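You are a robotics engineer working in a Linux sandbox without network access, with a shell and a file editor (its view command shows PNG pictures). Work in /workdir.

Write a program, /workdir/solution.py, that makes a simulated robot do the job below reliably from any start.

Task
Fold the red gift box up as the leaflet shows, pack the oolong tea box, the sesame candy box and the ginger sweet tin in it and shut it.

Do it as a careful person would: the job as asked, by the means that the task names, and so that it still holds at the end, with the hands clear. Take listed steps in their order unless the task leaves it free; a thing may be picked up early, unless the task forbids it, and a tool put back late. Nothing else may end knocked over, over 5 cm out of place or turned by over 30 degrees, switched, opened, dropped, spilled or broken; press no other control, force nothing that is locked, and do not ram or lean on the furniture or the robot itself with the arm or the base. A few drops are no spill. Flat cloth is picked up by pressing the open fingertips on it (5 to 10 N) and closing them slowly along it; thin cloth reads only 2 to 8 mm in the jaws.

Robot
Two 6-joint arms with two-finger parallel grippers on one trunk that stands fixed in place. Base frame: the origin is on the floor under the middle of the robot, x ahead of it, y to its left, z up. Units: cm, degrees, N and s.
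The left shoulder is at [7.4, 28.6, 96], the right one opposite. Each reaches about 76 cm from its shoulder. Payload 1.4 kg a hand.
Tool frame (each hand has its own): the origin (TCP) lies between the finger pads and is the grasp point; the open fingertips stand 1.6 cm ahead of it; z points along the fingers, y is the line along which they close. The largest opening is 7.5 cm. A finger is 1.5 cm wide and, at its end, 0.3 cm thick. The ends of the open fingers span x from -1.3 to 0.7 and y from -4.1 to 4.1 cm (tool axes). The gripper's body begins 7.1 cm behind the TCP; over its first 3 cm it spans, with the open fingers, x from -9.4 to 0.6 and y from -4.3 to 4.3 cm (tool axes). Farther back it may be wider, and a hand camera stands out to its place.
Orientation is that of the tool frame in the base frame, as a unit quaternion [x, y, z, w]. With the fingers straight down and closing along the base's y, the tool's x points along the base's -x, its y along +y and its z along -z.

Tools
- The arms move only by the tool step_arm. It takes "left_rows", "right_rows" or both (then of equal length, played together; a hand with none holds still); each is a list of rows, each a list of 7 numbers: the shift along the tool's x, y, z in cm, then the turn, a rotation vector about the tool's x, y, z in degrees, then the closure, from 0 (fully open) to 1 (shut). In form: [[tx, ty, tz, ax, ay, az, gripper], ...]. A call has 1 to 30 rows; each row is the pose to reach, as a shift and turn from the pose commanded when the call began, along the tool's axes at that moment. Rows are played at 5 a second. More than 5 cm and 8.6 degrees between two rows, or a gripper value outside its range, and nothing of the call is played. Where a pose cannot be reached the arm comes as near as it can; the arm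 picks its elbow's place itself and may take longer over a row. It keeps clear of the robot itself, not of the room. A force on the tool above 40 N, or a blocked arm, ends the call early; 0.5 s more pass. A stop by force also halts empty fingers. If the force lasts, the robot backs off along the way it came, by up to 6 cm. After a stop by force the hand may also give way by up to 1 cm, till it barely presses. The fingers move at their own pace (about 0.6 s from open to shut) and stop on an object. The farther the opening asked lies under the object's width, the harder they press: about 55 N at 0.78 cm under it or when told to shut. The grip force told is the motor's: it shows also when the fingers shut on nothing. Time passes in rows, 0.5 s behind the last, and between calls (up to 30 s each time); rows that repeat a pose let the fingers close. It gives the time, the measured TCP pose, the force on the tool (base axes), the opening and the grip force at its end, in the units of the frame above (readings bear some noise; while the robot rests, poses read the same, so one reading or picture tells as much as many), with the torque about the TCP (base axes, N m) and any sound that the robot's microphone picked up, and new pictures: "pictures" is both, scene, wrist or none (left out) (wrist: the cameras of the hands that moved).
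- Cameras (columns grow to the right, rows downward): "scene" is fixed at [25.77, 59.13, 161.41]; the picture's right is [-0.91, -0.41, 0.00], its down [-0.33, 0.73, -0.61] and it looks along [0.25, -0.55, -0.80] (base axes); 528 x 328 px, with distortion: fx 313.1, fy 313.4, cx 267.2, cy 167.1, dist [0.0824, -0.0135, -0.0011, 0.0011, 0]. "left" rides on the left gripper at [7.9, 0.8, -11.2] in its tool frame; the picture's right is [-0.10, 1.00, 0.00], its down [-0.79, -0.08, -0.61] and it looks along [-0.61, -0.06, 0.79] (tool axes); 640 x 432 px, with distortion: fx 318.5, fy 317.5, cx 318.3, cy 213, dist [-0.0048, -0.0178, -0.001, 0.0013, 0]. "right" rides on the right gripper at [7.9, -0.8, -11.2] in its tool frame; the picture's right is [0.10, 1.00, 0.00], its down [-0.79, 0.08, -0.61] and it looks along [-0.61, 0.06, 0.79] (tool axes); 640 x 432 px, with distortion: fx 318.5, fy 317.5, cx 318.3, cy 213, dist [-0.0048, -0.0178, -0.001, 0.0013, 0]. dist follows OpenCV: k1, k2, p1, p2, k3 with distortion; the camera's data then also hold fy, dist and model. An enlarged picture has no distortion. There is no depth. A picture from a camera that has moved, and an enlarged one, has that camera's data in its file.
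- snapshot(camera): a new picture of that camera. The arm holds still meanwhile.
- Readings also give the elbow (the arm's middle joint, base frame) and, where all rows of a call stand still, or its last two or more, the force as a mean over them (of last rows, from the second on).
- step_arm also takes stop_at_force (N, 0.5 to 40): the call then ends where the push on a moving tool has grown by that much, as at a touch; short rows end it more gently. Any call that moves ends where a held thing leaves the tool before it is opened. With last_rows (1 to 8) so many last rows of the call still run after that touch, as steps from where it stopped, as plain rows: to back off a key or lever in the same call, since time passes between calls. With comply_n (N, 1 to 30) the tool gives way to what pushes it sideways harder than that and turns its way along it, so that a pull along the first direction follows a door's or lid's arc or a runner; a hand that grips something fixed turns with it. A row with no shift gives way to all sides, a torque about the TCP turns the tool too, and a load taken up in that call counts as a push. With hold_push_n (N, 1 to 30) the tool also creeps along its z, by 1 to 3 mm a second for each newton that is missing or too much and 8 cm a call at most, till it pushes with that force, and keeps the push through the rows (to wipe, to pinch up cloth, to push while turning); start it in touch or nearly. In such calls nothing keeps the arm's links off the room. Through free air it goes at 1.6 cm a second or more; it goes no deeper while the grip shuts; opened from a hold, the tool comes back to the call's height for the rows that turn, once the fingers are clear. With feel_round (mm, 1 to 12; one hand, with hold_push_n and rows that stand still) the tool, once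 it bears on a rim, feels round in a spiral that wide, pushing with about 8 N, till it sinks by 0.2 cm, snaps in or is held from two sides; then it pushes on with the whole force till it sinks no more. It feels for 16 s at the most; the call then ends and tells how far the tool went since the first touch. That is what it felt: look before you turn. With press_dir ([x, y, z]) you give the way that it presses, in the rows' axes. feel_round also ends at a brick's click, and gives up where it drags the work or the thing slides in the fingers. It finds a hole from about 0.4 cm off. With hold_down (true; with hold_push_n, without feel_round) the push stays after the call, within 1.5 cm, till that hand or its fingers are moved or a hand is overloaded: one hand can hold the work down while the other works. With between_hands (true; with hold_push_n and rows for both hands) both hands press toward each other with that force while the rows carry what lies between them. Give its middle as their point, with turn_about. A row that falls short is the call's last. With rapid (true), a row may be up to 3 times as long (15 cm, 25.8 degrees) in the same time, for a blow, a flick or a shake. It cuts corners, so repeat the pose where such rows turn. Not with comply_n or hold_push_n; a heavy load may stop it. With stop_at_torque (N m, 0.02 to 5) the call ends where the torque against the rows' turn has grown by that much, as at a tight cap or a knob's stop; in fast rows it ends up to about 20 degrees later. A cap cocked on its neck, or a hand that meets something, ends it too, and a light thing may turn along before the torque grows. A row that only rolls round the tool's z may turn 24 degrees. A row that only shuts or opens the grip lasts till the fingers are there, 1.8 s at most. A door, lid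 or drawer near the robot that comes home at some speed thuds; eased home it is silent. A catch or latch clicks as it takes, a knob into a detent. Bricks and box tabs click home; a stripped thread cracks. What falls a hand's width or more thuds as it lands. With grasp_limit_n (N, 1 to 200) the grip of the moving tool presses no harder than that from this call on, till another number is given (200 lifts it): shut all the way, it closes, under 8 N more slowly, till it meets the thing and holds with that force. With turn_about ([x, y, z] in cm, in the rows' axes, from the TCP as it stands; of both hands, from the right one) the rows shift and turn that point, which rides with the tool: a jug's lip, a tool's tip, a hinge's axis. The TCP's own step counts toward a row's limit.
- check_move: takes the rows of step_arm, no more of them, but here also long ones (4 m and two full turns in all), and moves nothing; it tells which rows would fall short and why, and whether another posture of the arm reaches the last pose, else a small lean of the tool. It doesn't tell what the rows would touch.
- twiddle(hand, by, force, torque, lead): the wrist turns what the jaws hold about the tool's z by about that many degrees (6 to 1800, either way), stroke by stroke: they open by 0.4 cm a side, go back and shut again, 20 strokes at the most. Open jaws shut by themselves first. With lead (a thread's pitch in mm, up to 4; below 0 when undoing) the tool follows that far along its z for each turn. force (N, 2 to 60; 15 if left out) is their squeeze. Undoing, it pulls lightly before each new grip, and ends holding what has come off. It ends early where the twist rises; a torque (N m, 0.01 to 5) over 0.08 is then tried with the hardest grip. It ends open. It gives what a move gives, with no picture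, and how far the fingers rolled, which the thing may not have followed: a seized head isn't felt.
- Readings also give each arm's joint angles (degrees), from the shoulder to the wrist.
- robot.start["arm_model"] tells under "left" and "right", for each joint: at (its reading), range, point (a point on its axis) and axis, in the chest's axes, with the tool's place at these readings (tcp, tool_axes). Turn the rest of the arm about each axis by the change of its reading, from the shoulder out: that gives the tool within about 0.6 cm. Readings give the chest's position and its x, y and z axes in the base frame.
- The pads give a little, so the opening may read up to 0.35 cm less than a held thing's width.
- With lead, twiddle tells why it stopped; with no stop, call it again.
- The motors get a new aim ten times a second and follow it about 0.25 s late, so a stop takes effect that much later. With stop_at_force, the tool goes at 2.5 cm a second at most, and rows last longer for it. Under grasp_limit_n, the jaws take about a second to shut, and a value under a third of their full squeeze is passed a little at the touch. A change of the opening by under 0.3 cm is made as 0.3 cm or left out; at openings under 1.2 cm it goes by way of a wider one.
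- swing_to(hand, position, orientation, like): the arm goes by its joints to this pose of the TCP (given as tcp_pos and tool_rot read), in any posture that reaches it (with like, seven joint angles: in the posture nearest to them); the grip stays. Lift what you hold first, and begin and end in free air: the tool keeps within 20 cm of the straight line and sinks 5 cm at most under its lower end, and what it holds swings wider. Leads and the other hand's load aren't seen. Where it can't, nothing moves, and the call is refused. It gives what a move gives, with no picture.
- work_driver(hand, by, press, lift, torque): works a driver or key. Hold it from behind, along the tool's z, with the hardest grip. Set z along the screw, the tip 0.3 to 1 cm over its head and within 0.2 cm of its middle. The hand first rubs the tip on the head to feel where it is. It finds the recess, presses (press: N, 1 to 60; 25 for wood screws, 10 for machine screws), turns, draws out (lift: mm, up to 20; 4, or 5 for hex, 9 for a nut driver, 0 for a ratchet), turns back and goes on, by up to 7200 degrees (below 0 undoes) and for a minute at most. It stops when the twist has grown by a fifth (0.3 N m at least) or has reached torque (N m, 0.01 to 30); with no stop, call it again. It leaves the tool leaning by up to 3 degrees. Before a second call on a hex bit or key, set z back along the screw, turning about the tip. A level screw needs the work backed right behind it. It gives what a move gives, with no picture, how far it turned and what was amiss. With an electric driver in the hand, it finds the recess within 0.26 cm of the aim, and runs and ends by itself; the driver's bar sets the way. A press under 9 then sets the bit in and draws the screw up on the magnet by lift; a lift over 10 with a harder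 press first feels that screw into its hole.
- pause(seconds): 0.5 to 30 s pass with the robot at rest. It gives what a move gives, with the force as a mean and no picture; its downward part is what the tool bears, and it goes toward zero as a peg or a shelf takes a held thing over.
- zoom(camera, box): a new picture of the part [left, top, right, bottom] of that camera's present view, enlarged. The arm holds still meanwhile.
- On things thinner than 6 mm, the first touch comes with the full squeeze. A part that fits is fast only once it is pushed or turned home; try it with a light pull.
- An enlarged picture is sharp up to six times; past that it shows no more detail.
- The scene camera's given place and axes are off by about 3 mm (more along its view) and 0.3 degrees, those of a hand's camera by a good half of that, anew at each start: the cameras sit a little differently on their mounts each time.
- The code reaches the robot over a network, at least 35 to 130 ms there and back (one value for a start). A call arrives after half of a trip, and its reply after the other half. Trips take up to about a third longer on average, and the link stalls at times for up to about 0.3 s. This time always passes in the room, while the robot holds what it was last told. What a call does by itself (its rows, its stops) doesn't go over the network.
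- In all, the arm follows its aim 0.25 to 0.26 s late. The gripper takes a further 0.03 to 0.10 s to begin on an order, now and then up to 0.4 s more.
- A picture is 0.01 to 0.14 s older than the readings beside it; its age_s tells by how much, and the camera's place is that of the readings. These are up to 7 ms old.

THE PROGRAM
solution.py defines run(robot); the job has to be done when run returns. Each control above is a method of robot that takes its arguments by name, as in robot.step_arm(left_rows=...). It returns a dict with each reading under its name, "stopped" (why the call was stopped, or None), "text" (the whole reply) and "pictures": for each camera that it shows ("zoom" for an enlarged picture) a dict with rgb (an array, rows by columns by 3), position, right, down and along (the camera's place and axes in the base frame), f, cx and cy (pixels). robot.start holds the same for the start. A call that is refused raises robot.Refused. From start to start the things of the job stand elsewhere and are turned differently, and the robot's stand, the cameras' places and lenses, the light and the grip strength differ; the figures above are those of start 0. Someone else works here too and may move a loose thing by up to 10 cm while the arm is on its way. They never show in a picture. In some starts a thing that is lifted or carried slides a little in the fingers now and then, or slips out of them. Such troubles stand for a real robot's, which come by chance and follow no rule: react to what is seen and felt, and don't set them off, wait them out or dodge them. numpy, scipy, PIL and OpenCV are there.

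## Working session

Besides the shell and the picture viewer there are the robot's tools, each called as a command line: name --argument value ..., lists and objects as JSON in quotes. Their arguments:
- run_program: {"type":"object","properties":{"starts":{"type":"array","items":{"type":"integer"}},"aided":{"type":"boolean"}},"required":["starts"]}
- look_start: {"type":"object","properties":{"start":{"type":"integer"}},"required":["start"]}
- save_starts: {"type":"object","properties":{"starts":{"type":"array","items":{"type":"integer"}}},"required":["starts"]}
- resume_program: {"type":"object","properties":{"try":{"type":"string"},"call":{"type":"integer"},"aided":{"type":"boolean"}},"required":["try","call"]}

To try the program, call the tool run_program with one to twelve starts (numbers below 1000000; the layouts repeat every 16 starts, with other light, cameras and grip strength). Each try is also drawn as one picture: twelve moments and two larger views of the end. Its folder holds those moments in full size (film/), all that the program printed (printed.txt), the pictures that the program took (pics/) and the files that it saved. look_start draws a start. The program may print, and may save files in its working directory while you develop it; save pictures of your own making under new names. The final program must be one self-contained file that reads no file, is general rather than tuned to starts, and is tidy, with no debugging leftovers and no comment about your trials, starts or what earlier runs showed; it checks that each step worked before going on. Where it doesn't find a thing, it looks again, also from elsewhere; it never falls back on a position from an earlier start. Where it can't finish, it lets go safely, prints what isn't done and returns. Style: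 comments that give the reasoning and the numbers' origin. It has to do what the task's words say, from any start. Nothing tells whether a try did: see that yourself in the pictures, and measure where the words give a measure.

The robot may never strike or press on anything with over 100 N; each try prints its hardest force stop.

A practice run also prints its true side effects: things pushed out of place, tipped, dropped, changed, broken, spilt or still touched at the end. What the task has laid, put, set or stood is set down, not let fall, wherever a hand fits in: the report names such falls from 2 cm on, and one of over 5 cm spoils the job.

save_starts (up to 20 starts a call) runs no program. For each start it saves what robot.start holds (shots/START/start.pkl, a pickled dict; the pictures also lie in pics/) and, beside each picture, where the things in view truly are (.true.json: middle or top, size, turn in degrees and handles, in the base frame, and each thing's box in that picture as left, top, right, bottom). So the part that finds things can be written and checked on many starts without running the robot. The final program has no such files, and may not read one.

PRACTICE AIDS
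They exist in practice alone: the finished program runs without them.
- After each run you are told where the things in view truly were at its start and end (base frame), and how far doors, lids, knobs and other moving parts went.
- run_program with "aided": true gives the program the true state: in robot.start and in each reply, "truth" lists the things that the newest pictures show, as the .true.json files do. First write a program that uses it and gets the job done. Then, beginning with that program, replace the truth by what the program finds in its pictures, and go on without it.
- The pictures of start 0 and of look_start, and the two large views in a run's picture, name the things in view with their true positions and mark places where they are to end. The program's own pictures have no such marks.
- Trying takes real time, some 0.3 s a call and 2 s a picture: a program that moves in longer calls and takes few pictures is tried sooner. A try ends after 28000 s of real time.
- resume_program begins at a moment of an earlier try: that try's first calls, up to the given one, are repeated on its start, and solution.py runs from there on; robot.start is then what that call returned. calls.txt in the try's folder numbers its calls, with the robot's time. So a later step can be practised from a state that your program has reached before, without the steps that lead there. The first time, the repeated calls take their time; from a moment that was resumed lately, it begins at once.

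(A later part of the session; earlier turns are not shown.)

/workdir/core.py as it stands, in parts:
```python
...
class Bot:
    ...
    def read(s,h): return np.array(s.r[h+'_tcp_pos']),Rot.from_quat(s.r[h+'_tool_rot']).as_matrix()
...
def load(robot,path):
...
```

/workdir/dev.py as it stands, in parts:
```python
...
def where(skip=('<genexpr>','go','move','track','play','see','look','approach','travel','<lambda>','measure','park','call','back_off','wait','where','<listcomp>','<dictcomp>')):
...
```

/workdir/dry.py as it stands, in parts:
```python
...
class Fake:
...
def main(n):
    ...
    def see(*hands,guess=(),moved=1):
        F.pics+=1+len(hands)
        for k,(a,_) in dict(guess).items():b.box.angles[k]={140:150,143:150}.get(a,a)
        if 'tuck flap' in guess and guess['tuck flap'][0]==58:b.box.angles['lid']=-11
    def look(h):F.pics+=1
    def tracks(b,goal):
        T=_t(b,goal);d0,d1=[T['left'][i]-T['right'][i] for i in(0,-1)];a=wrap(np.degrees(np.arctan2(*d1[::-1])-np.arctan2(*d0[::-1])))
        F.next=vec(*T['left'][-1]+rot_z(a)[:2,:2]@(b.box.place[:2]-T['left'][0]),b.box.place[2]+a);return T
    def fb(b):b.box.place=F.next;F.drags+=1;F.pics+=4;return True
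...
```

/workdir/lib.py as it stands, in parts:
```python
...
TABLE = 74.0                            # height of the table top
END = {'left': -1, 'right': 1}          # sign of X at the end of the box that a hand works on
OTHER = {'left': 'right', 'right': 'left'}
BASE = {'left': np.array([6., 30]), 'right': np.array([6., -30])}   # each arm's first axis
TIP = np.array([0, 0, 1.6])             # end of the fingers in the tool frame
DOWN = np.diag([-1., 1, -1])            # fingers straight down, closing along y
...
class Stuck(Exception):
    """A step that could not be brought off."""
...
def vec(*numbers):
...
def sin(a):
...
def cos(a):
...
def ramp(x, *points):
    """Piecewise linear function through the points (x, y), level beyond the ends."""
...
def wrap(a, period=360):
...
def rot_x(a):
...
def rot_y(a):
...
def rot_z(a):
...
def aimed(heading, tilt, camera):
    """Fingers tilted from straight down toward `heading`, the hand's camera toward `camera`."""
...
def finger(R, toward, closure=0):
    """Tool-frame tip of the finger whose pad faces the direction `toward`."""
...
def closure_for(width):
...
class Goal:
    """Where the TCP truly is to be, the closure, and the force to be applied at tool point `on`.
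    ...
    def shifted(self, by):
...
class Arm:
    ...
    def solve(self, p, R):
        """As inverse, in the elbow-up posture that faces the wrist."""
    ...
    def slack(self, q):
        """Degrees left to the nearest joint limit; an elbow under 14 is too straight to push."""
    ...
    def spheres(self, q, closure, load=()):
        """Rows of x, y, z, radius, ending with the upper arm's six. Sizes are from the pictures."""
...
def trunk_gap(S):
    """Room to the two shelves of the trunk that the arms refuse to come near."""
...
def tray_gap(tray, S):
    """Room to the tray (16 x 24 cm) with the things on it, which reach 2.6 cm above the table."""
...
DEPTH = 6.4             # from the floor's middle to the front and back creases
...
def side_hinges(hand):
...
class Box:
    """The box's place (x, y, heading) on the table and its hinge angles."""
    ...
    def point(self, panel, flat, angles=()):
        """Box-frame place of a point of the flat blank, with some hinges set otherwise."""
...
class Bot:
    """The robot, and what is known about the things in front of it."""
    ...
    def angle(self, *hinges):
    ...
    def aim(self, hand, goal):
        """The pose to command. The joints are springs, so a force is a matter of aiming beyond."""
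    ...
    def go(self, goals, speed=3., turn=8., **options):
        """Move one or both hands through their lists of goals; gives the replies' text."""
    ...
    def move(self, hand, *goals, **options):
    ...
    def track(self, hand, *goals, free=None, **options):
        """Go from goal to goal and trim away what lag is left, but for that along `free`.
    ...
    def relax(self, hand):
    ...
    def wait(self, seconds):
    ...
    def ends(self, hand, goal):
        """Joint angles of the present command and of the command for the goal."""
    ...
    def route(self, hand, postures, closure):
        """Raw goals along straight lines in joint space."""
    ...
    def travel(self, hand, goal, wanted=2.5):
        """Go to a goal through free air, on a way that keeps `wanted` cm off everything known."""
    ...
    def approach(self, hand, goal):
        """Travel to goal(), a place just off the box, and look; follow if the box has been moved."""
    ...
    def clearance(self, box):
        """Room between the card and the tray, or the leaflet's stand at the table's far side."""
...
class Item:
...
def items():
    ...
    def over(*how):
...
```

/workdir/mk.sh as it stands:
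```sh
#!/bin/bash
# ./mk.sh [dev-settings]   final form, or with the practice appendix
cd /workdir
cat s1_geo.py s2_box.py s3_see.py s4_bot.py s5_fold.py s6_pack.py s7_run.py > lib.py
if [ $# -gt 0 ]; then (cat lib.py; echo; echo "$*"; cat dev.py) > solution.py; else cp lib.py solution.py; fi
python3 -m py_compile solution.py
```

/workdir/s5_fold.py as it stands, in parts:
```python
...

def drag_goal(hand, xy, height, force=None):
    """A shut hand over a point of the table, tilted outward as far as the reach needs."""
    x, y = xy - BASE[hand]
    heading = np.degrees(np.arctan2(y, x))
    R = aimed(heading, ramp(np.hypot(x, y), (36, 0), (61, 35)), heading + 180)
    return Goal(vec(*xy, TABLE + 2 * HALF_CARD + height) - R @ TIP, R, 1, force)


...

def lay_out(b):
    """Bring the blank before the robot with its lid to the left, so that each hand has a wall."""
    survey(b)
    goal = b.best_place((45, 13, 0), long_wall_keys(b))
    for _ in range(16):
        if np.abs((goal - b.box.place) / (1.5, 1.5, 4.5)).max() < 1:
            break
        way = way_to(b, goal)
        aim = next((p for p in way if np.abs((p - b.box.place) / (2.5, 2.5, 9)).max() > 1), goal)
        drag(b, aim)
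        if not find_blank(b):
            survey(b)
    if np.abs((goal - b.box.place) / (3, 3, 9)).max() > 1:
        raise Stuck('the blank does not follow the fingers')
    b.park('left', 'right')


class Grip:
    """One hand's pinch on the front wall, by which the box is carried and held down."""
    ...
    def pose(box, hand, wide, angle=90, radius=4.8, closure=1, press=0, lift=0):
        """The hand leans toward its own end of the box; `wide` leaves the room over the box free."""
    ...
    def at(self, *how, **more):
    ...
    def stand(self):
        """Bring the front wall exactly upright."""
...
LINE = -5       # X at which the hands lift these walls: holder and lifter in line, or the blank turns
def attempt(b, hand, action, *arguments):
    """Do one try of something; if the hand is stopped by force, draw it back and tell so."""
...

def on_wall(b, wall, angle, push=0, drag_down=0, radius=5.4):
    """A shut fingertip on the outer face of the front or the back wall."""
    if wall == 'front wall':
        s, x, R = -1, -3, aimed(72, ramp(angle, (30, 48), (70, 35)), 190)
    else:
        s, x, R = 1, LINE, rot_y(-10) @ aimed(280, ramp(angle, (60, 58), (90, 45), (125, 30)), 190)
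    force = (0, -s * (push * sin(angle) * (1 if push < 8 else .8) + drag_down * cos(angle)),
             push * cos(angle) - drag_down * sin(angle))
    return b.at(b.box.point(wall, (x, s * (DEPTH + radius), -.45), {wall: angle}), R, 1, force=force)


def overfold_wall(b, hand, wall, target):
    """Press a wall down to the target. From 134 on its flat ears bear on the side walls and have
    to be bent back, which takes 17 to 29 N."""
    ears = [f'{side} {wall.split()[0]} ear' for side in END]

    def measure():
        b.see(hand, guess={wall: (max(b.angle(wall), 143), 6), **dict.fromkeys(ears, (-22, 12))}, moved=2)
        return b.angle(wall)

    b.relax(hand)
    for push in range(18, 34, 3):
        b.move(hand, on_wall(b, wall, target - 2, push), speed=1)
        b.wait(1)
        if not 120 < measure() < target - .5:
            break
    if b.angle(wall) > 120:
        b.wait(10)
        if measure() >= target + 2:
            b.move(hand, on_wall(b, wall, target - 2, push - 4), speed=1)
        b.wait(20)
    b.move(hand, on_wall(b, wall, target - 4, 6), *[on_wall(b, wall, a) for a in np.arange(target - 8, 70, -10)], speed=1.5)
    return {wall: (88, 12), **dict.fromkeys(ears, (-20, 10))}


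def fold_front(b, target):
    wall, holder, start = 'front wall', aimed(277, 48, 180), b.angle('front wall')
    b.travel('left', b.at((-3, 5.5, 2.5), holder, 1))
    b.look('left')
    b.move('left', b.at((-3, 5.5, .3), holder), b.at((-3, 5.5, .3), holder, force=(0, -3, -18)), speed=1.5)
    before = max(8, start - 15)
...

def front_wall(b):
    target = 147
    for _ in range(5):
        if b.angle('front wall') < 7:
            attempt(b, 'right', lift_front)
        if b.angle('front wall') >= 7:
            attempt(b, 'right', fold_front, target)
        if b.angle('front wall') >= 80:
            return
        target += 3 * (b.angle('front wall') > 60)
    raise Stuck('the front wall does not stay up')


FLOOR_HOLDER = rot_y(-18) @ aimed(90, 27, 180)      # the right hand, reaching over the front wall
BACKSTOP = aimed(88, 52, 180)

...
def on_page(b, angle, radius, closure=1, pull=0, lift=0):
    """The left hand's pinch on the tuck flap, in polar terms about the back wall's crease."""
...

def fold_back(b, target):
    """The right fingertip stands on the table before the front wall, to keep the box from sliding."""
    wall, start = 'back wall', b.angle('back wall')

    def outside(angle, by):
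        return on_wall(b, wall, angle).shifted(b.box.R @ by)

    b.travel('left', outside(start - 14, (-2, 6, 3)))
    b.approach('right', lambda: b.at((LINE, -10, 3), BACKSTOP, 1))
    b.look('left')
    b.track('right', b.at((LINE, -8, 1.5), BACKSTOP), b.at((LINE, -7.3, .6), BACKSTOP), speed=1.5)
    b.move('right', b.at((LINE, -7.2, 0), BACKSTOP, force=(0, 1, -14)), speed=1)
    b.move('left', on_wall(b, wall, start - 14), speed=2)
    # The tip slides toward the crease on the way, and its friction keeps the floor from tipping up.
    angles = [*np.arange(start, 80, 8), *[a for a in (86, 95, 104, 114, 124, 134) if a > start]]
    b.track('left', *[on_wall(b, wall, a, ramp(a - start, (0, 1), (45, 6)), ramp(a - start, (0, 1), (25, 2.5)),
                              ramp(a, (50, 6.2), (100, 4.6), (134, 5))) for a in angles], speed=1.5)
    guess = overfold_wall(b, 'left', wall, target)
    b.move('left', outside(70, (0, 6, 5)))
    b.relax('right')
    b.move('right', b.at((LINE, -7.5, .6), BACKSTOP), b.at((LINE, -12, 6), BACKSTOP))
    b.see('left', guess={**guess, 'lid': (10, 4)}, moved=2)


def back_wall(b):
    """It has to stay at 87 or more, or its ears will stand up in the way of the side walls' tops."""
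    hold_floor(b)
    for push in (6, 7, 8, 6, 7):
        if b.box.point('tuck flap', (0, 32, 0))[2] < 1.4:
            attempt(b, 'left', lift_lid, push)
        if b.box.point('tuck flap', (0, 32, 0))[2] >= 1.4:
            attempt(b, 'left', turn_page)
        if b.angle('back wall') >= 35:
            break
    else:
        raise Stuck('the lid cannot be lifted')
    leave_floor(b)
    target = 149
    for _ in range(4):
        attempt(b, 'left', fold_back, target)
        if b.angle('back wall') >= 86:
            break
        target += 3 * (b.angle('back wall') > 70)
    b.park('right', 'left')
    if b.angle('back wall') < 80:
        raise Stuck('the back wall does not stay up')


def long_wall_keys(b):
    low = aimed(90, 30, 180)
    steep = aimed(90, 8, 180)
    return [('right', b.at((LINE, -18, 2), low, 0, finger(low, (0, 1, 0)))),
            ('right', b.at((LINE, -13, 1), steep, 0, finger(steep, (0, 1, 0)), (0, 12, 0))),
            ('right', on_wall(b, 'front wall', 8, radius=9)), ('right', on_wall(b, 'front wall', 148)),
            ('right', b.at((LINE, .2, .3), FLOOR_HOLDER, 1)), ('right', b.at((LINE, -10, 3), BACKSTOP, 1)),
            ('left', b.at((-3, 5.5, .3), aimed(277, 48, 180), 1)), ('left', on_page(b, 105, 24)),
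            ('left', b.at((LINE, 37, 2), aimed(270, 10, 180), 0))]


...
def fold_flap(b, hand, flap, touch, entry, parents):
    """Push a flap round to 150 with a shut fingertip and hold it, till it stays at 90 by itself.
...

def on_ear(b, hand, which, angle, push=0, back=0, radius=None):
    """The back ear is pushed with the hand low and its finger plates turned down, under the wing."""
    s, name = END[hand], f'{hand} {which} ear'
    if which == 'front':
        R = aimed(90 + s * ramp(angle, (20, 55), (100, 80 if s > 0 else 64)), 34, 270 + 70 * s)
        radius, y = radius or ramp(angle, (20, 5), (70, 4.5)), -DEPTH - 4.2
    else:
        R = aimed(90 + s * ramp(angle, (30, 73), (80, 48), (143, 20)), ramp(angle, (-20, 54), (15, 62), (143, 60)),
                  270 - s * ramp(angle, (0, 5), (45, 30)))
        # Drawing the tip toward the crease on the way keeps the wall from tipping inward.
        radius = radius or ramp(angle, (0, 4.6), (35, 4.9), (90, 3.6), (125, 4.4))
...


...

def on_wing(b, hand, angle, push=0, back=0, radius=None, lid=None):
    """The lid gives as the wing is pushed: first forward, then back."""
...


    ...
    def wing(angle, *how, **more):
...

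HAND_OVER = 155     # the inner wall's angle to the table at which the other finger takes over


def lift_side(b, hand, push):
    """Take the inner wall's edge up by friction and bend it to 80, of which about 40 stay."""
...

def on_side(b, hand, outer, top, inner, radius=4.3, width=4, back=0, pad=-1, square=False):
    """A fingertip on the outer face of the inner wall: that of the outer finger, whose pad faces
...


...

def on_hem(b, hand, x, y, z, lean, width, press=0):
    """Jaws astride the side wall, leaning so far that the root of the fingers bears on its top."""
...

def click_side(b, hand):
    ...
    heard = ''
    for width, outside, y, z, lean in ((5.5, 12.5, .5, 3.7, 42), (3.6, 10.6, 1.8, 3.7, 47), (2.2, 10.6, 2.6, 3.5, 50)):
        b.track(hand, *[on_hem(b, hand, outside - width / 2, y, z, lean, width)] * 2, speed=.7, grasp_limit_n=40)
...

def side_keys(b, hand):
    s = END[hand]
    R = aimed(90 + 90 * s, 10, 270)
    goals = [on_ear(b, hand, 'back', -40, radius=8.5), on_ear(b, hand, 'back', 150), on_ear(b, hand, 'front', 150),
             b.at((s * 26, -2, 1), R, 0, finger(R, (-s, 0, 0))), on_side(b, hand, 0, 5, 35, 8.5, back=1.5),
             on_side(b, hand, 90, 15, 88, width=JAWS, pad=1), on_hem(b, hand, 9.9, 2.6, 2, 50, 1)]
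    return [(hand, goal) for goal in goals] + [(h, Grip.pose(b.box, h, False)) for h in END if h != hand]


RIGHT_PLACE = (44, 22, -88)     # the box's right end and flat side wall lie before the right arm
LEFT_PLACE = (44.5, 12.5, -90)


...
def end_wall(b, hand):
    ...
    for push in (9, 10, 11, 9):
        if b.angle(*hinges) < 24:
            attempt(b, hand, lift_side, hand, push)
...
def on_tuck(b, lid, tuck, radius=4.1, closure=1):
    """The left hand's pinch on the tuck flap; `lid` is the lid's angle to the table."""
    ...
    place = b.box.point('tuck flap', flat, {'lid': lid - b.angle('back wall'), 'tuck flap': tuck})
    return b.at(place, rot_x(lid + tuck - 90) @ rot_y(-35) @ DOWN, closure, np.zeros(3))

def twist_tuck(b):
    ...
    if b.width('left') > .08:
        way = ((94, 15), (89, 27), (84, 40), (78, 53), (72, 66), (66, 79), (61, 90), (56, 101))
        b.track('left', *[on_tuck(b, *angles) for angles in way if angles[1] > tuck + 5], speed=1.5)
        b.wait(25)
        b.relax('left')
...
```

```bash
cd /workdir; cp s5_fold.py old/s5_075.py
cat > /tmp/ed1.py <<'E'
import re
s=open('/workdir/s5_fold.py').read()
def sub(a,b,new):
    global s
    i=s.index(a);j=s.index(b,i);s=s[:i]+new+s[j:]
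sub('def drag_goal(','def lay_out(','''# Inner corners of the flat blank that take a fingertip: the tip's X and Y, the heading of its push,
# and by how many degrees the push may stray from that before the tip slides out.
NOTCHES = np.array([(0, -12.7, 90, 45)] + [
    (s * x, y, 90 + s * heading, stray) for s in (1, -1)
    for x, y, heading, stray in ((16.6, -7.1, 45, 52), (16.6, 7.1, 135, 52), (11.8, 13.65, 105, 65), (9.45, 25.65, 125, 42))])


def drag_goal(hand, xy, height, force=None):
    """A shut hand over a point of the table, tilted outward as far as the reach needs."""
    x, y = xy - BASE[hand]
    heading = np.degrees(np.arctan2(y, x))
    R = aimed(heading, ramp(np.hypot(x, y), (27, -10), (38, 0), (62, 36)), heading + 180)
    return Goal(vec(*xy, TABLE + height) - R @ TIP, R, 1, force)


def drag_tracks(b, goal):
    """For each hand the track of a notch, for as much of the way as both can reach. A track begins
    and ends 2 cm outside its notch, and the two notches face each other."""
    spots, headings, strays = NOTCHES[:, :2], NOTCHES[:, 2], NOTCHES[:, 3]
    outside = spots - 2 * np.c_[cos(headings), sin(headings)]
    across = spots[None] - spots[:, None]
    faces = np.abs(wrap(np.degrees(np.arctan2(across[..., 1], across[..., 0])) - headings[:, None])) < strays[:, None]
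    start = b.box.place
    for share in (1, .8, .6, .45, .3, .2, .1):
        way = (goal - start) * share
        places = np.linspace(start, start + way, int(max(abs(way[2]) / 5, np.hypot(*way[:2]) / 2)) + 2)
        tracks = np.array([xy @ rot_z(p[2])[:2, :2].T + p[:2]
                           for p, xy in [(start, outside), *[(p, spots) for p in places], (places[-1], outside)]])
        free = [tray_gap(b.tray, np.c_[track, np.tile((TABLE, 0), (len(track), 1))]) > 2
                and track[:, 0].min() > max(26, b.edge + 1.5) for track in tracks.swapaxes(0, 1)]
        strain = {}
        for hand in END:
            radii = np.linalg.norm(tracks - BASE[hand], axis=2)
            near, far = radii.min(0), radii.max(0)
            strain[hand] = np.where(free & (near > 27) & (far < 61), np.maximum(far - 48, 0) + np.maximum(33 - near, 0), np.inf)
            strain[hand][0] += 4        # the notch in the front wall is shallow
        apart = (tracks[:, :, None, 1] - tracks[:, None, :, 1]).min(0)
        cost = strain['left'][:, None] + strain['right'] + np.where(faces & faces.T & (apart > 15), np.maximum(22 - apart, 0), np.inf)
        if np.isfinite(cost.min()):
            left, right = np.unravel_index(cost.argmin(), cost.shape)
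            return {'left': tracks[:, left], 'right': tracks[:, right]}
    raise Stuck('the blank lies out of reach')


def drag(b, goal):
    """Slide and turn the flat blank between two fingertips that stand on the table beside it."""
    tracks = drag_tracks(b, goal)
    last = len(tracks['left']) - 1

    def both(i, *levels):
        return {h: [drag_goal(h, tracks[h][i], z, vec(0, 0, -press)) for z, press in levels] for h in END}

    def slid(h, i):
        """Of the 5 N that keep a tip on the table, friction takes 2; 1.5 more keep it in its notch."""
        step, across = tracks[h][i] - tracks[h][i - 1], tracks[OTHER[h]][i] - tracks[h][i]
        push = 2 * step / max(np.linalg.norm(step), .3) + 1.5 * across / np.linalg.norm(across) * (1 < i < last)
        return drag_goal(h, tracks[h][i], 0, vec(*push, -5))

    def lag(h):
        p, R = b.pose(h)
        return vec(*np.clip(tracks[h][-2] - (p + R @ TIP)[:2], -2, 2), 0)

    b.go({h: b.route(h, b.ends(h, over[0]), 1) for h, over in both(0, (5, 0)).items()})
    b.go(both(0, (.2, 0), (0, 5)), speed=1.5)
    b.go({h: [slid(h, i) for i in range(1, last)] for h in END}, speed=3)
    b.go({h: [b.goal[h].shifted(lag(h))] for h in END})     # the soft wrists trail behind
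    b.go({h: [drag_goal(h, tracks[h][last], z) for z in (0, 2, 9)] for h in END}, speed=2)


''')
sub('def on_wall(','def front_wall(','''def on_wall(b, wall, angle, push=0, drag_down=0, radius=5.4):
    """A shut fingertip on the outer face of the front or the back wall."""
    if wall == 'front wall':
        s, x, R = -1, -3, aimed(72, ramp(angle, (30, 48), (70, 35)), 190)
    else:
        s, x, R = 1, LINE, rot_y(-10) @ aimed(280, ramp(angle, (60, 58), (90, 45), (125, 30)), 190)
    force = (0, -s * (push * sin(angle) * (1 if push < 12 else .8) + drag_down * cos(angle)),
             push * cos(angle) - drag_down * sin(angle))
    return b.at(b.box.point(wall, (x, s * (DEPTH + radius), -.45), {wall: angle}), R, 1, force=force)


def ears_of(wall):
    return [f'{hand} {wall.split()[0]} ear' for hand in END]


def ease_off(b, hand, wall):
    """Let an overfolded wall rise behind the fingertip."""
    b.move(hand, on_wall(b, wall, 140, 6), *[on_wall(b, wall, a) for a in range(135, 70, -10)], speed=1.5)


def fold_front(b, push):
    """From 134 on the wall's flat ears bear on the side walls; 15 N take it to about 138."""
    wall, holder, start = 'front wall', aimed(277, 48, 180), b.angle('front wall')
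    b.travel('left', b.at((-3, 5.5, 2.5), holder, 1))
    b.look('left')
    b.move('left', b.at((-3, 5.5, .3), holder), b.at((-3, 5.5, .3), holder, force=(0, -3, -18)), speed=1.5)
    before = max(8, start - 15)
    b.travel('right', on_wall(b, wall, before, radius=9), wanted=.8)
    b.look('right')
    b.move('right', on_wall(b, wall, before, radius=5.8))
    b.track('right', *[on_wall(b, wall, a, 6) for a in np.arange(start, 138, 12)], speed=1.5)
    b.relax('right')
    b.move('right', on_wall(b, wall, 145, push), speed=1)
    b.wait(30)
    ease_off(b, 'right', wall)
    b.move('right', on_wall(b, wall, 60, radius=12))
    b.move('left', b.at((-3, 5.5, .5), holder), b.at((-3, 12, 6), holder), speed=2)
    b.see('right', guess={wall: (83, 12), **dict.fromkeys(ears_of(wall), (-8, 10))}, moved=2)


''')
sub('def front_wall(','FLOOR_HOLDER =','''def front_wall(b):
    """It need not stay quite upright, as it will be held in the fingers."""
    push = 15
    for _ in range(5):
        if b.angle('front wall') < 7:
            attempt(b, 'right', lift_front)
        if b.angle('front wall') >= 7:
            attempt(b, 'right', fold_front, push)
        if b.angle('front wall') >= 76:
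            return
        push += 4 * (b.angle('front wall') > 60)
    raise Stuck('the front wall does not stay up')


''')
sub('def fold_back(','def back_wall(','''def set_backstop(b, y):
    """The right fingertip on the table before the front wall keeps the box from sliding."""
    b.track('right', b.at((LINE, y - 1.2, 1.5), BACKSTOP), b.at((LINE, y - .2, .6), BACKSTOP), speed=1.5)
    b.move('right', b.at((LINE, y, 0), BACKSTOP, force=(0, 3, -14)), speed=1)


def push_back_wall(b, start):
    """The tip slides toward the crease on the way, and its friction keeps the floor from tipping up."""
    angles = [*np.arange(start, 80, 8), *[a for a in (86, 95, 104, 114, 124, 134) if a > start]]
    b.track('left', *[on_wall(b, 'back wall', a, ramp(a - start, (0, 1), (45, 6.5)) + ramp(a, (95, 0), (125, 4)),
                              ramp(a - start, (0, 1), (25, 2.5)) * (a < 110),
                              ramp(a, (50, 5.6), (100, 4.8), (134, 5.3))) for a in angles], speed=1.5)
    b.see('left', guess={'back wall': (120, 30)}, moved=2)


def overfold_back(b, target):
    """Press the wall down to the target. Its ears bear on the side walls and have to be bent back,
    which takes 18 to 33 N; near 150 they give way all at once, and the push has to be eased."""
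    wall = 'back wall'
    b.relax('left')
    for push in range(18, 34, 3):
        b.move('left', on_wall(b, wall, 147, push), speed=1)
        b.wait(1)
        b.see('left', guess={wall: (max(b.angle(wall) + 3, 141), 7), 'lid': (min(b.angle('lid'), 5), 8),
                             **dict.fromkeys(ears_of(wall), (min(b.angle('left back ear'), -12), 20))}, moved=2)
        if not 120 < b.angle(wall) < target:
            break
    if b.angle(wall) > 120:
        b.move('left', on_wall(b, wall, 147, push - ramp(b.angle(wall), (147, 0), (151, 4))), speed=1)
        b.wait(25)


def bend_lid_back(b):
    """Lifting has left the lid bent forward, where its wings would bar the side walls' way. While
    the wall is still held down, the right hand raises the lid to 120 and so bends it back."""
    way = [b.at((LINE, y, z), BACKSTOP) for y, z in ((-9, 1.5), (-10, 5), (-8.5, 8.5), (-4.5, 11))]
    b.relax('right')
    b.track('right', *way, speed=1.5)
    b.wait(8)
    b.relax('right')
    b.move('right', *way[-2:0:-1], speed=2)
    set_backstop(b, -8)


def fold_back(b, target):
    wall, start = 'back wall', b.angle('back wall')

    def outside(angle, by):
        return on_wall(b, wall, angle).shifted(b.box.R @ by)

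    b.travel('left', outside(start - 14, (-2, 6, 3)))
    b.approach('right', lambda: b.at((LINE, -10, 3), BACKSTOP, 1))
    b.look('left')
    set_backstop(b, -6.7)
    b.move('left', on_wall(b, wall, start - 14), speed=2)
    for _ in range(3):
        if b.angle(wall) < 120:
            push_back_wall(b, b.angle(wall))
    if b.angle(wall) >= 120:
        overfold_back(b, target)
    folded = b.angle(wall) > 120
    if folded:
        bend_lid_back(b)
        ease_off(b, 'left', wall)
    b.relax('left')
    b.move('left', on_wall(b, wall, 70), outside(70, (0, 6, 5)), speed=2)
    b.relax('right')
    b.move('right', b.at((LINE, -8.5, .6), BACKSTOP), b.at((LINE, -13, 6), BACKSTOP))
    ears = {name: (.7 * b.angle(name), 10) for name in ears_of(wall)}
    b.see('left', guess={wall: (93, 12), 'lid': (-8, 8), 'front wall': (b.angle('front wall'), 8), **ears} if folded
          else {wall: (55, 20)}, moved=3)


''')
s=s.replace('''    target = 149
    for _ in range(4):
        attempt(b, 'left', fold_back, target)
        if b.angle('back wall') >= 86:''','''    target = 147.5
    for _ in range(4):
        attempt(b, 'left', fold_back, target)
        if b.angle('back wall') >= 87:''')
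sub('def on_ear(','def on_wing(','''def on_ear(b, hand, which, angle, push=0, back=0, clear=0):
    """A shut fingertip on an ear, or `back` from that along the fingers, or `clear` of its face."""
    s, name = END[hand], f'{hand} {which} ear'
    if which == 'front':
        R = aimed(90 + s * ramp(angle, (20, 55), (100, 80 if s > 0 else 64)), 34, 270 + 70 * s)
        radius, y = ramp(angle, (20, 5), (70, 4.5)), -DEPTH - 4.2
    else:
        # The hand lies low, its finger plates turned down, to pass under the wing. Drawing the tip
        # toward the crease on the way keeps the wall from tipping inward.
        R = aimed(90 + s * ramp(angle, (30, 73), (80, 48), (143, 20)), ramp(angle, (-20, 54), (15, 62), (143, 60)),
                  270 - s * ramp(angle, (0, 5), (45, 30)))
        radius, y = ramp(angle, (17, 4.75), (35, 4.9), (90, 3.6), (125, 4.4)), DEPTH + ramp(angle, (70, 3), (120, 4))
    normal = b.box.normal(name, {name: angle})
    place = b.box.point(name, (s * (10 + radius), y, -.6 - clear), {name: angle})
    if which == 'back' and angle < 17:
        # The ear still crosses the line of the fingers, so it is their flat side that bears on its end.
        beside = vec(.29 * s, .96, 0)
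        end = b.box.point(name, (s * 16.05, DEPTH + 4, 0), {name: angle})
        place = end + ramp(angle, (-45, 2.6), (17, 1.5)) * R[:, 2] + (ramp(angle, (0, .85), (17, .6)) + clear) * beside
    return b.at(place - back * R[:, 2], R, 1, force=2 * push * normal)


def fold_ears(b, hand):
    """The back ear goes first: the folded front ear would be in the hand's way."""
    def back(angle, *how, **more):
        return on_ear(b, hand, 'back', angle, *how, **more)

    def front(angle, *how, **more):
        return on_ear(b, hand, 'front', angle, *how, **more)

    fold_flap(b, hand, hand + ' back ear', back,
              lambda a: [back(a, back=4.5, clear=1.8), back(a, back=2, clear=1.8), back(a, clear=1.5)], ['back wall'])
    fold_flap(b, hand, hand + ' front ear', front,
              lambda a: [front(a - 15, back=6), front(a - 19, back=3), front(a - 20)], [])


''')
s=s.replace('''HAND_OVER = 155     # the inner wall's angle to the table at which the other finger takes over


''','')
sub('def on_side(','def on_hem(','''def on_side(b, hand, outer, bend, radius=3.8, push=0, back=0, outside=None):
    """A fingertip on the outer face of the inner wall, which stands at `bend` to the outer wall.
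    With `outside`, the jaws are open so far that the other fingertip stands at that X."""
    s, hinges, turned = END[hand], side_hinges(hand), outer + bend
    tilt = ramp(turned, (40, 50), (75, 48), (110, 40), (145, 30), (170, 26), (195, 16), (215, 6), (230, 0))
    R = rot_x(ramp(turned, (40, 15), (140, 33), (240, 40))) @ aimed(90 + 90 * s, tilt, 270)
    angles = dict(zip(hinges, (outer, min(bend / 4, 12), bend - min(bend / 4, 12))))
    flat = (s * (17.8 + radius), ramp(turned, (150, -2), (230, 0)), -.25 - back)
    place = np.maximum(b.box.point(hinges[2], flat, angles), (-99, -99, .7))
    closure = 1 if outside is None else closure_for((outside - s * place[0]) / cos(tilt))
    return b.at(place, R, closure, finger(R, (s, 0, 0), closure), push * b.box.normal(hinges[2], angles))


def roll_side(b, hand):
    """Raise the outer wall and roll the inner wall over the ears into the box.

    A push on the inner wall has the longer lever about the outer crease, so that gives first. Once
    the inner wall is level this ends, and the second finger has to keep the outer wall up.
    """
    hinges = side_hinges(hand)
    outer, bend = b.angle(hinges[0]), b.angle(*hinges[1:])

    def side(*how, **more):
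        return on_side(b, hand, *how, **more)

    far, off = ramp(outer + bend, (90, 8.5), (130, 4.3)), ramp(outer + bend, (40, 1.5), (130, 3))
    b.approach(hand, lambda: side(outer, bend, far, back=off))
    b.track(hand, side(outer, bend, (far + 5) / 2, back=1.4), side(outer, bend, 5, back=1), speed=1.5)
    bent = np.clip(bend + 15, 50, 90)       # as it springs under the push
    radius = ramp(bent, (55, 3.8), (90, 2.8))
    first = np.linspace((outer, bend, 5), (outer + 12, bent, radius), 4)[1:]
    rise = [(a, bent, radius) for a in np.arange(90, outer + 15, -11)[::-1]]
    b.track(hand, *[side(*how, push=2.5) for how in (*first, *rise)], speed=1.5)
    b.see(hand, guess=dict(zip(hinges, ((85, 25), (10, 5), (bent - 10, 20)))))
    if b.angle(hinges[0]) < 65:
        return False
    b.move(hand, *[side(90, bent, radius, 3, outside=x) for x in (8.5, 9.5, 10.5, 11.5, 12.5)], speed=1)
    for a in np.arange(138, bent + 4, -11)[::-1]:
        if a > 120 and b.grip.angle < 90:
            b.grip.stand()
        b.track(hand, side(90, a, ramp(a, (bent, radius), (138, 4.3)), ramp(a, (70, 4), (110, 5), (138, 3)),
                           outside=ramp(a, (85, 12.5), (115, 10.9))), speed=.7, turn=4, grasp_limit_n=40)
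    b.see(hand, guess=dict(zip(hinges, ((86, 15), (13, 8), (125, 25)))))
    return b.angle(hinges[0]) > 70 and b.angle(*hinges[1:]) > 110


''')
s=s.replace("((5.5, 12.5, .5, 3.7, 42), (3.6, 10.6, 1.8, 3.7, 47), (2.2, 10.6, 2.6, 3.5, 50))","((3.4, 10.6, 1.5, 3.7, 45), (2.2, 10.6, 2.6, 3.5, 50))")
sub('def side_keys(','RIGHT_PLACE','''def side_keys(b, hand):
    s = END[hand]
    R = aimed(90 + 90 * s, 10, 270)
    ear = min(b.angle(hand + ' back ear'), -15)
    goals = [on_ear(b, hand, 'back', ear, clear=1.5), on_ear(b, hand, 'back', ear, back=4.5, clear=1.8),
             on_ear(b, hand, 'back', 150), on_ear(b, hand, 'front', 150),
             b.at((s * 26, -2, 1), R, 0, finger(R, (-s, 0, 0))), on_side(b, hand, 0, 30, 8.5, back=1.5),
             on_side(b, hand, 90, 80, outside=12.5), on_hem(b, hand, 9.9, 2.6, 2, 50, 1)]
    return [(hand, goal) for goal in goals] + [(h, Grip.pose(b.box, h, False)) for h in END if h != hand]


''')
s=s.replace("if b.angle(*hinges) < 24:","if b.angle(*hinges) < 18:")
s=s.replace('''        way = ((94, 15), (89, 27), (84, 40), (78, 53), (72, 66), (66, 79), (61, 90), (56, 101))
        b.track('left', *[on_tuck(b, *angles) for angles in way if angles[1] > tuck + 5], speed=1.5)
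''','''        b.track('left', *[on_tuck(b, *angles) for angles in np.linspace((lid, tuck), (56, 101), 9)[1:]], speed=1.5)
''')
open('/workdir/s5_fold.py','w').write(s)
d=open('/workdir/dry.py').read()
d=d.replace("for i in(0,-1)]","for i in(1,-2)]").replace("T['left'][-1]+","T['left'][-2]+").replace("T['left'][0])","T['left'][1])").replace("{140:150,143:150}.get(a,a)","{140:150,141:150,120:134}.get(a,a)")
d=d.replace("        if 'tuck flap' in guess","        if 'left back ear' in guess and b.angle('back wall')>140:b.box.angles.update({h+' back ear':-63 for h in END})\n        if 'tuck flap' in guess")
open('/workdir/dry.py','w').write(d)
E
python3 /tmp/ed1.py && ./mk.sh && (python3 dry.py 0 1 2 3 4 5 6 7 > /tmp/d1.txt 2>&1 & python3 dry.py 8 9 10 11 12 13 14 15 > /tmp/d2.txt 2>&1; wait; cat /tmp/d1.txt /tmp/d2.txt | sed 's/  */ /g; s/\. / /g' | cut -c1-420)
```

```text
0 calls 492 pics 136 t 1128 cpu 25 drags 1 [45 13 0.] [ 44 22 -88.] [ 44.5 12.5 -90 ] [ 41 12 -122.] [ 42.5 12 -91 ] [ 42.5 12 -91 ] [ 41 11 -92.] [(125, 25, 0), (125, 40, 0), (90, 40, 0)]
 drag:1062lr trunk-0.2; __init__:1090l trunk-0.1; __init__:1091l trunk-0.1; carry:1124l trunk-0.0; twist_tuck:1764l limit-2.1; twist_tuck:1765l limit-2.2; twist_tuck:1767l limit-1.5
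1 calls 507 pics 148 t 1155 cpu 26 drags 4 [45 17 0.] [ 42 26 -88.] [ 44.5 12.5 -90 ] [ 41 12 -122.] [ 42.5 12 -91 ] [ 42.5 12 -91 ] [ 41 11 -92.] [(198, 25, 0), (198, 40, 0), (300, 40, 0)]
 set_backstop:1374r tray-1.3; bend_lid_back:1408r tray-0.1; __init__:1090l trunk-0.1; __init__:1091l trunk-0.1; carry:1124l trunk-0.0; twist_tuck:1764l limit-2.1; twist_tuck:1765l limit-2.1; twist_tuck:1767l limit-1.6
2 calls 491 pics 136 t 1122 cpu 26 drags 1 [45 13 0.] [ 44 22 -88.] [ 44.5 12.5 -90 ] [ 41 12 -122.] [ 42.5 12 -91 ] [ 42.5 12 -91 ] [ 41 11 -92.] [(-164, 25, 0), (-164, 40, 0), (90, 40, 0)]
 drag:1059lr trunk-0.3; __init__:1090l trunk-0.1; __init__:1091l trunk-0.1; carry:1124l trunk-0.0; twist_tuck:1764l limit-2.1; twist_tuck:1765l limit-2.4; twist_tuck:1767l limit-1.6
3 calls 489 pics 136 t 1114 cpu 24 drags 1 [44 17 0.] [ 42 26 -88.] [ 44.5 12.5 -90 ] [ 41 12 -122.] [ 42.5 12 -91 ] [ 42.5 12 -91 ] [ 41 11 -92.] [(282, 25, 10), (282, 40, 0), (180, 40, 0)]
 drag:1062lr trunk-0.2; set_backstop:1374r tray-1.6; bend_lid_back:1408r tray-0.6; fold_back:1438r tray-0.9; twist_tuck:1764l limit-2.1; twist_tuck:1765l limit-2.2; twist_tuck:1767l limit-1.7
4 calls 494 pics 140 t 1122 cpu 22 drags 2 [45 13 0.] [ 44 22 -88.] [ 44.5 12.5 -90 ] [ 41 12 -122.] [ 42.5 12 -91 ] [ 42.5 12 -91 ] [ 41 11 -92.] [(97, 25, -10), (277, 40, 0), (120, 40, 0)]
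 __init__:1090l trunk-0.1; __init__:1091l trunk-0.1; carry:1124l trunk-0.0; twist_tuck:1764l limit-2.1; twist_tuck:1765l limit-2.2; twist_tuck:1767l limit-1.6
5 calls 488 pics 136 t 1110 cpu 23 drags 1 [45 13 0.] [ 44 22 -88.] [ 44.5 12.5 -90 ] [ 41 12 -122.] [ 42.5 12 -91 ] [ 42.5 12 -91 ] [ 41 11 -92.] [(185, 25, 0), (185, 40, 0), (120, 40, 0)]
 drag:1059lr trunk-0.3; __init__:1090l trunk-0.1; __init__:1091l trunk-0.1; carry:1124l trunk-0.0; twist_tuck:1764l limit-2.1; twist_tuck:1765l limit-1.6; twist_tuck:1767l limit-1.6; pick:1998r trunk-0.5; pick:2006r trunk-0.5
6 calls 493 pics 140 t 1125 cpu 24 drags 2 [45 13 0.] [ 44 22 -88.] [ 44.5 12.5 -90 ] [ 41 12 -122.] [ 42.5 12 -91 ] [ 42.5 12 -91 ] [ 41 11 -92.] [(132, 25, -10), (132, 40, 10), (120, 40, 0)]
 __init__:1090l trunk-0.1; __init__:1091l trunk-0.1; carry:1124l trunk-0.0; twist_tuck:1764l limit-2.1; twist_tuck:1765l limit-2.3; twist_tuck:1767l limit-1.6
7 calls 499 pics 144 t 1135 cpu 23 drags 3 [48 13 0.] [ 44 22 -88.] [ 44.5 12.5 -90 ] [ 41 12 -122.] [ 42.5 12 -91 ] [ 42.5 12 -91 ] [ 41 11 -92.] [(133, 25, 0), (133, 40, 0), (120, 40, 0)]
 drag:1059lr trunk-0.4; drag:1060lr trunk-0.6; twist_tuck:1764l limit-2.1; twist_tuck:1765l limit-2.2; twist_tuck:1767l limit-1.6; pick:1998r trunk-0.5; pick:2006r trunk-0.5
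8 calls 493 pics 140 t 1121 cpu 25 drags 2 [45 17 0.] [ 44 23 -88.] [ 44.5 12.5 -90 ] [ 41 12 -122.] [ 42.5 12 -91 ] [ 42.5 12 -91 ] [ 41 11 -92.] [(284, 25, 0), (284, 40, 0), (240, 40, 0)]
 __init__:1090l trunk-0.1; __init__:1091l trunk-0.1; carry:1124l trunk-0.0; press:1129r tray-0.1; twist_tuck:1764l limit-2.1; twist_tuck:1765l limit-2.3; twist_tuck:1767l limit-1.6; pick:1998r trunk-0.6; pick:2006r trunk-0.6
9 calls 497 pics 140 t 1136 cpu 26 drags 2 [45 13 12.] [ 44 22 -88.] [ 44.5 12.5 -90 ] [ 41 12 -122.] [ 42.5 12 -91 ] [ 42.5 12 -91 ] [ 41 11 -92.] [(228, 25, 0), (228, 40, 0), (240, 40, 0)]
 drag:1059lr trunk-0.7; turn_page:1346l trunk-0.0; turn_page:1358l trunk-0.3; fold_back:1421l trunk-0.0; set_backstop:1374r tray-0.9; fold_back:1425l trunk-0.8; push_back_wall:1380l trunk-0.4; press:1129r tray-0.1; twist_tuck:1764l limit-2.1; twist_tuck:1765l limit-2.3; twist_tuck:1767l limit-1.7
10 calls 489 pics 136 t 1114 cpu 26 drags 1 [45 13 0.] [ 44 22 -88.] [ 44.5 12.5 -90 ] [ 41 12 -122.] [ 42.5 12 -91 ] [ 42.5 12 -91 ] [ 41 11 -92.] [(185, 35, 0), (185, 35, 0), (120, 40, 0)]
 drag:1059lr trunk-0.4; drag:1060lr trunk-0.7; __init__:1090l trunk-0.1; __init__:1091l trunk-0.1; carry:1124l trunk-0.0; twist_tuck:1764l limit-2.1; twist_tuck:1765l limit-1.7; twist_tuck:1767l limit-1.6; pick:1998r trunk-0.6; pick:1999r trunk-0.6; pick:2006r trunk-0.6; set_down:2015r trunk-1.0
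11 calls 492 pics 136 t 1139 cpu 25 drags 1 [45 13 0.] [ 44 22 -88.] [ 44.5 12.5 -90 ] [ 41 12 -122.] [ 42.5 12 -91 ] [ 42.5 12 -91 ] [ 41 11 -92.] [(267, 25, 10), (267, 40, 0), (90, 40, 0)]
 __init__:1090l trunk-0.1; __init__:1091l trunk-0.1; carry:1124l trunk-0.0; twist_tuck:1764l limit-2.1; twist_tuck:1765l limit-2.0; twist_tuck:1767l limit-1.7; pick:1998r elbow-0.2; pick:2006r elbow-0.2
12 calls 496 pics 140 t 1131 cpu 24 drags 2 [45 13 0.] [ 44 22 -88.] [ 44.5 12.5 -90 ] [ 40 12 -98.] [ 42.5 12 -91 ] [ 42.5 12 -91 ] [ 41 11 -92.] [(194, 25, 0), (194, 40, 0), (150, 30, 0)]
 __init__:1090l trunk-0.1; __init__:1091l trunk-0.1; carry:1124l trunk-0.0; twist_tuck:1764l limit-2.1; twist_tuck:1765l limit-2.3; twist_tuck:1767l limit-1.7
13 calls 490 pics 136 t 1120 cpu 23 drags 1 [45 18 0.] [ 44 23 -88.] [ 44.5 12.5 -90 ] [ 41 12 -122.] [ 42.5 12 -91 ] [ 42.5 12 -91 ] [ 41 11 -92.] [(-95, 25, 0), (-95, 40, 0), (150, 40, 0)]
 __init__:1090l trunk-0.1; __init__:1091l trunk-0.1; carry:1124l trunk-0.0; press:1129r tray-0.1; twist_tuck:1764l limit-2.1; twist_tuck:1765l limit-2.0; twist_tuck:1767l limit-1.6
14 calls 499 pics 144 t 1131 cpu 22 drags 3 [45 13 0.] [ 44 22 -88.] [ 44.5 12.5 -90 ] [ 41 12 -122.] [ 42.5 12 -91 ] [ 42.5 12 -91 ] [ 41 11 -92.] [(-78, 30, -10), (102, 40, 0), (120, 40, 0)]
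 __init__:1090l trunk-0.1; __init__:1091l trunk-0.1; carry:1124l trunk-0.0; twist_tuck:1764l limit-2.1; twist_tuck:1765l limit-2.3; twist_tuck:1767l limit-1.6; pick:1999r trunk-0.1
15 calls 491 pics 136 t 1120 cpu 23 drags 1 [45 17 0.] [ 42 22 -88.] [ 44.5 12.5 -90 ] [ 41 12 -122.] [ 42.5 12 -91 ] [ 42.5 12 -91 ] [ 41 11 -92.] [(210, 25, 0), (210, 40, 0), (180, 40, 0)]
 drag:1060lr trunk-0.1; drag:1061lr trunk-0.1; __init__:1090l trunk-0.1; __init__:1091l trunk-0.1; carry:1124l trunk-0.1; twist_tuck:1764l limit-2.1; twist_tuck:1765l limit-2.0; twist_tuck:1767l limit-1.6
```

```bash
cd /workdir; cat > /tmp/ed2.py <<'E'
s=open('/workdir/s5_fold.py').read()
s=s.replace('''        if np.isfinite(cost.min()):
            left, right = np.unravel_index(cost.argmin(), cost.shape)
            return {'left': tracks[:, left], 'right': tracks[:, right]}
''','''        for pair in np.argsort(cost, axis=None)[:np.isfinite(cost).sum()]:
            chosen = {h: tracks[:, i] for h, i in zip(END, np.unravel_index(pair, cost.shape))}
            if all(off_trunk(h, xy) for h in END for xy in chosen[h][[0, -1, chosen[h][:, 0].argmin()]]):
                return chosen
''')
s=s.replace('''    and ends 2 cm outside its notch, and the two notches face each other."""
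''','''    and ends 2 cm outside its notch, and the two notches face each other."""
    def off_trunk(hand, xy):
        arm, pose = b.arm[hand], drag_goal(hand, xy, 0)
        return trunk_gap(arm.spheres(arm.solve(pose.p, pose.R)[0], 1)) > 1.2

''')
s=s.replace("return b.at(place, rot_x(lid + tuck - 90) @ rot_y(-35) @ DOWN, closure, np.zeros(3))","return b.at(place, rot_x(max(lid + tuck, 100) - 90) @ rot_y(-35) @ DOWN, closure, np.zeros(3))")
s=s.replace("('right', b.at((LINE, -10, 3), BACKSTOP, 1)),\n","('right', b.at((LINE, -8.5, 0), BACKSTOP, 1)),\n")
s=s.replace("""('left', on_page(b, 105, 24)),
""","""('left', on_page(b, 105, 24)),
            ('left', on_page(b, 58, 31)), ('left', on_wall(b, 'back wall', 36)),
""")
open('/workdir/s5_fold.py','w').write(s)
E
python3 /tmp/ed2.py && ./mk.sh && (python3 dry.py 0 1 2 3 4 5 6 7 > /tmp/d1.txt 2>&1 & python3 dry.py 8 9 10 11 12 13 14 15 > /tmp/d2.txt 2>&1; wait; cat /tmp/d1.txt /tmp/d2.txt | sed 's/  */ /g; s/\. / /g; s/\[ *44.5 12.5 -90.*//; s/__init__:[0-9]*l trunk-0.1; //g; s/carry:[0-9]*l trunk-0.[01];\?//; s/calls.*drags//' | tr '\n' ' ' | sed 's/ \([0-9]\+  [0-9] \[\)/\n\1/g' | cut -c1-300)
```

```text
0  1 [45 13 0.] [ 44 22 -88.]   drag:1067lr trunk-0.2;  twist_tuck:1769l limit-1.4
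1  4 [45 17 0.] [ 42 26 -88.]   set_backstop:1379r tray-1.3; bend_lid_back:1413r tray-0.1;  twist_tuck:1769l limit-1.3
2  2 [45 13 0.] [ 44 22 -88.]    twist_tuck:1769l limit-1.4
3  1 [44 17 0.] [ 42 26 -88.]   drag:1067lr trunk-0.2; set_backstop:1379r tray-1.6; bend_lid_back:1413r tray-0.6; fold_back:1443r tray-0.9; twist_tuck:1769l limit-1.3
4  2 [45 13 0.] [ 44 22 -88.]    twist_tuck:1769l limit-1.3
5  2 [45 13 0.] [ 44 22 -88.]    twist_tuck:1769l limit-1.4; pick:2004r trunk-0.5; pick:2012r trunk-0.5
6  2 [45 13 0.] [ 44 22 -88.]    twist_tuck:1769l limit-1.4
7  4 [48 13 0.] [ 44 22 -88.]   twist_tuck:1769l limit-1.3; pick:2004r trunk-0.5; pick:2012r trunk-0.5
8  2 [45 17 0.] [ 44 23 -88.]    press:1134r tray-0.1; twist_tuck:1769l limit-1.4; pick:2004r trunk-0.6; pick:2012r trunk-0.6
9  3 [45 13 12.] [ 44 22 -88.]   drag:1064lr trunk-0.3; turn_page:1351l trunk-0.0; turn_page:1363l trunk-0.3; fold_back:1426l trunk-0.0; set_backstop:1379r tray-0.9; fold_back:1430l trunk-0.8; push_back_wall:1385l trunk-0.4; press:1134r tray-0.1; twist_tuck:1769l limit-1.3
10  2 [45 13 0.] [ 44 22 -88.]    twist_tuck:1769l limit-1.4; pick:2004r trunk-0.6; pick:2005r trunk-0.6; pick:2012r trunk-0.6; set_down:2021r trunk-1.0
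11  1 [45 13 0.] [ 44 22 -88.]    twist_tuck:1769l limit-1.3; pick:2004r elbow-0.2; pick:2012r elbow-0.2
12  2 [45 13 0.] [ 44 22 -88.]    twist_tuck:1769l limit-1.3
13  1 [45 18 0.] [ 44 23 -88.]    press:1134r tray-0.1; twist_tuck:1769l limit-1.3
14  3 [45 13 0.] [ 44 22 -88.]    twist_tuck:1769l limit-1.3; pick:2005r trunk-0.1
15  1 [45 17 0.] [ 42 22 -88.]   drag:1064lr tray-1.0; drag:1065lr tray-0.4;  twist_tuck:1769l limit-1.4 
```

```bash
cd /workdir; sed -i 's/    set_backstop(b, -8)/    set_backstop(b, -7.2)/; s/b.at((LINE, -8.5, 0), BACKSTOP, 1)/b.at((LINE, -7.5, 0), BACKSTOP, 1)/' s5_fold.py; ./mk.sh; cat > t7.py <<'E'
import sys,json,pickle
from lib import *
np.set_printoptions(precision=1,suppress=True,linewidth=200)
EDGE=[21.5,16.5,21.5,20.5,22.5,22.5,21.5,22.5,16.5,21.5,17.5,27.5,31.5,21.5,17.5,21.5]
def bot(n):
    class F:pass
    F.start=pickle.load(open(f'/workdir/shots/{n}/start.pkl','rb'));T={}
    for c in('scene','left','right'):
        for t in json.load(open(f'/workdir/shots/{n}/pics/000_{c}.true.json'))['things']:T[t['name']]=t
    b=Bot(F);t=T['red gift box'];tr=T.get('gift tray') or T['sesame candy box'];b.box=Box([*t['centre'][:2],t['yaw']]);b.tray=vec(*tr['centre'][:2],tr['yaw']);b.edge=EDGE[n];b.T=T;return b
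def show(b,place,keys):
    b.box.place=vec(*place);print(place,'clear %.1f'%b.clearance(b.box),end=' ')
    for i,(h,g) in enumerate(keys(b)):
        arm=b.arm[h];q,m=arm.solve(*b.aim(h,g));S=arm.spheres(q,g.closure or 0)
        for k,v in(('sl',arm.slack(q)/5-2*m),('tk',trunk_gap(S)+.5),('ty',tray_gap(b.tray,S)+.5)):
            if v<1.5:print('%d%s:%s%.1f'%(i,h[0],k,v),end=' ')
    print()
if __name__=='__main__':
  for n in(9,3,1):
    b=bot(n);print(n,b.tray)
    for p in((45,13,12),(45,17,0),(47,15,6),(44,19,0),(43,21,-3),(47,17,0)):show(b,p,long_wall_keys)
E
python3 t7.py
```

```text
9 [ 39.8 -17.7  48. ]
(45, 13, 12) clear 1.6 
(45, 17, 0) clear 7.0 2r:ty1.4 
(47, 15, 6) clear 4.7 
(44, 19, 0) clear 8.0 
(43, 21, -3) clear 8.7 4r:tk1.3 
(47, 17, 0) clear 5.0 
3 [ 49.  -11.1 102. ]
(45, 13, 12) clear 3.2 0r:ty0.0 2r:ty-0.5 5r:ty-0.4 
(45, 17, 0) clear 5.0 2r:ty1.0 
(47, 15, 6) clear 3.7 0r:ty0.1 2r:ty-0.4 5r:ty0.8 
(44, 19, 0) clear 7.0 2r:ty1.1 
(43, 21, -3) clear 7.7 4r:tk1.3 
(47, 17, 0) clear 4.0 2r:ty0.9 
1 [ 46.8 -16.1  18. ]
(45, 13, 12) clear 1.5 0r:ty0.0 2r:ty-0.5 5r:ty-0.4 
(45, 17, 0) clear 2.0 2r:ty1.0 
(47, 15, 6) clear -0.3 0r:ty0.1 2r:ty-0.1 5r:ty0.9 
(44, 19, 0) clear 3.0 2r:ty1.4 
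(43, 21, -3) clear 3.7 4r:tk1.3 
(47, 17, 0) clear -0.0 2r:ty1.0 
```

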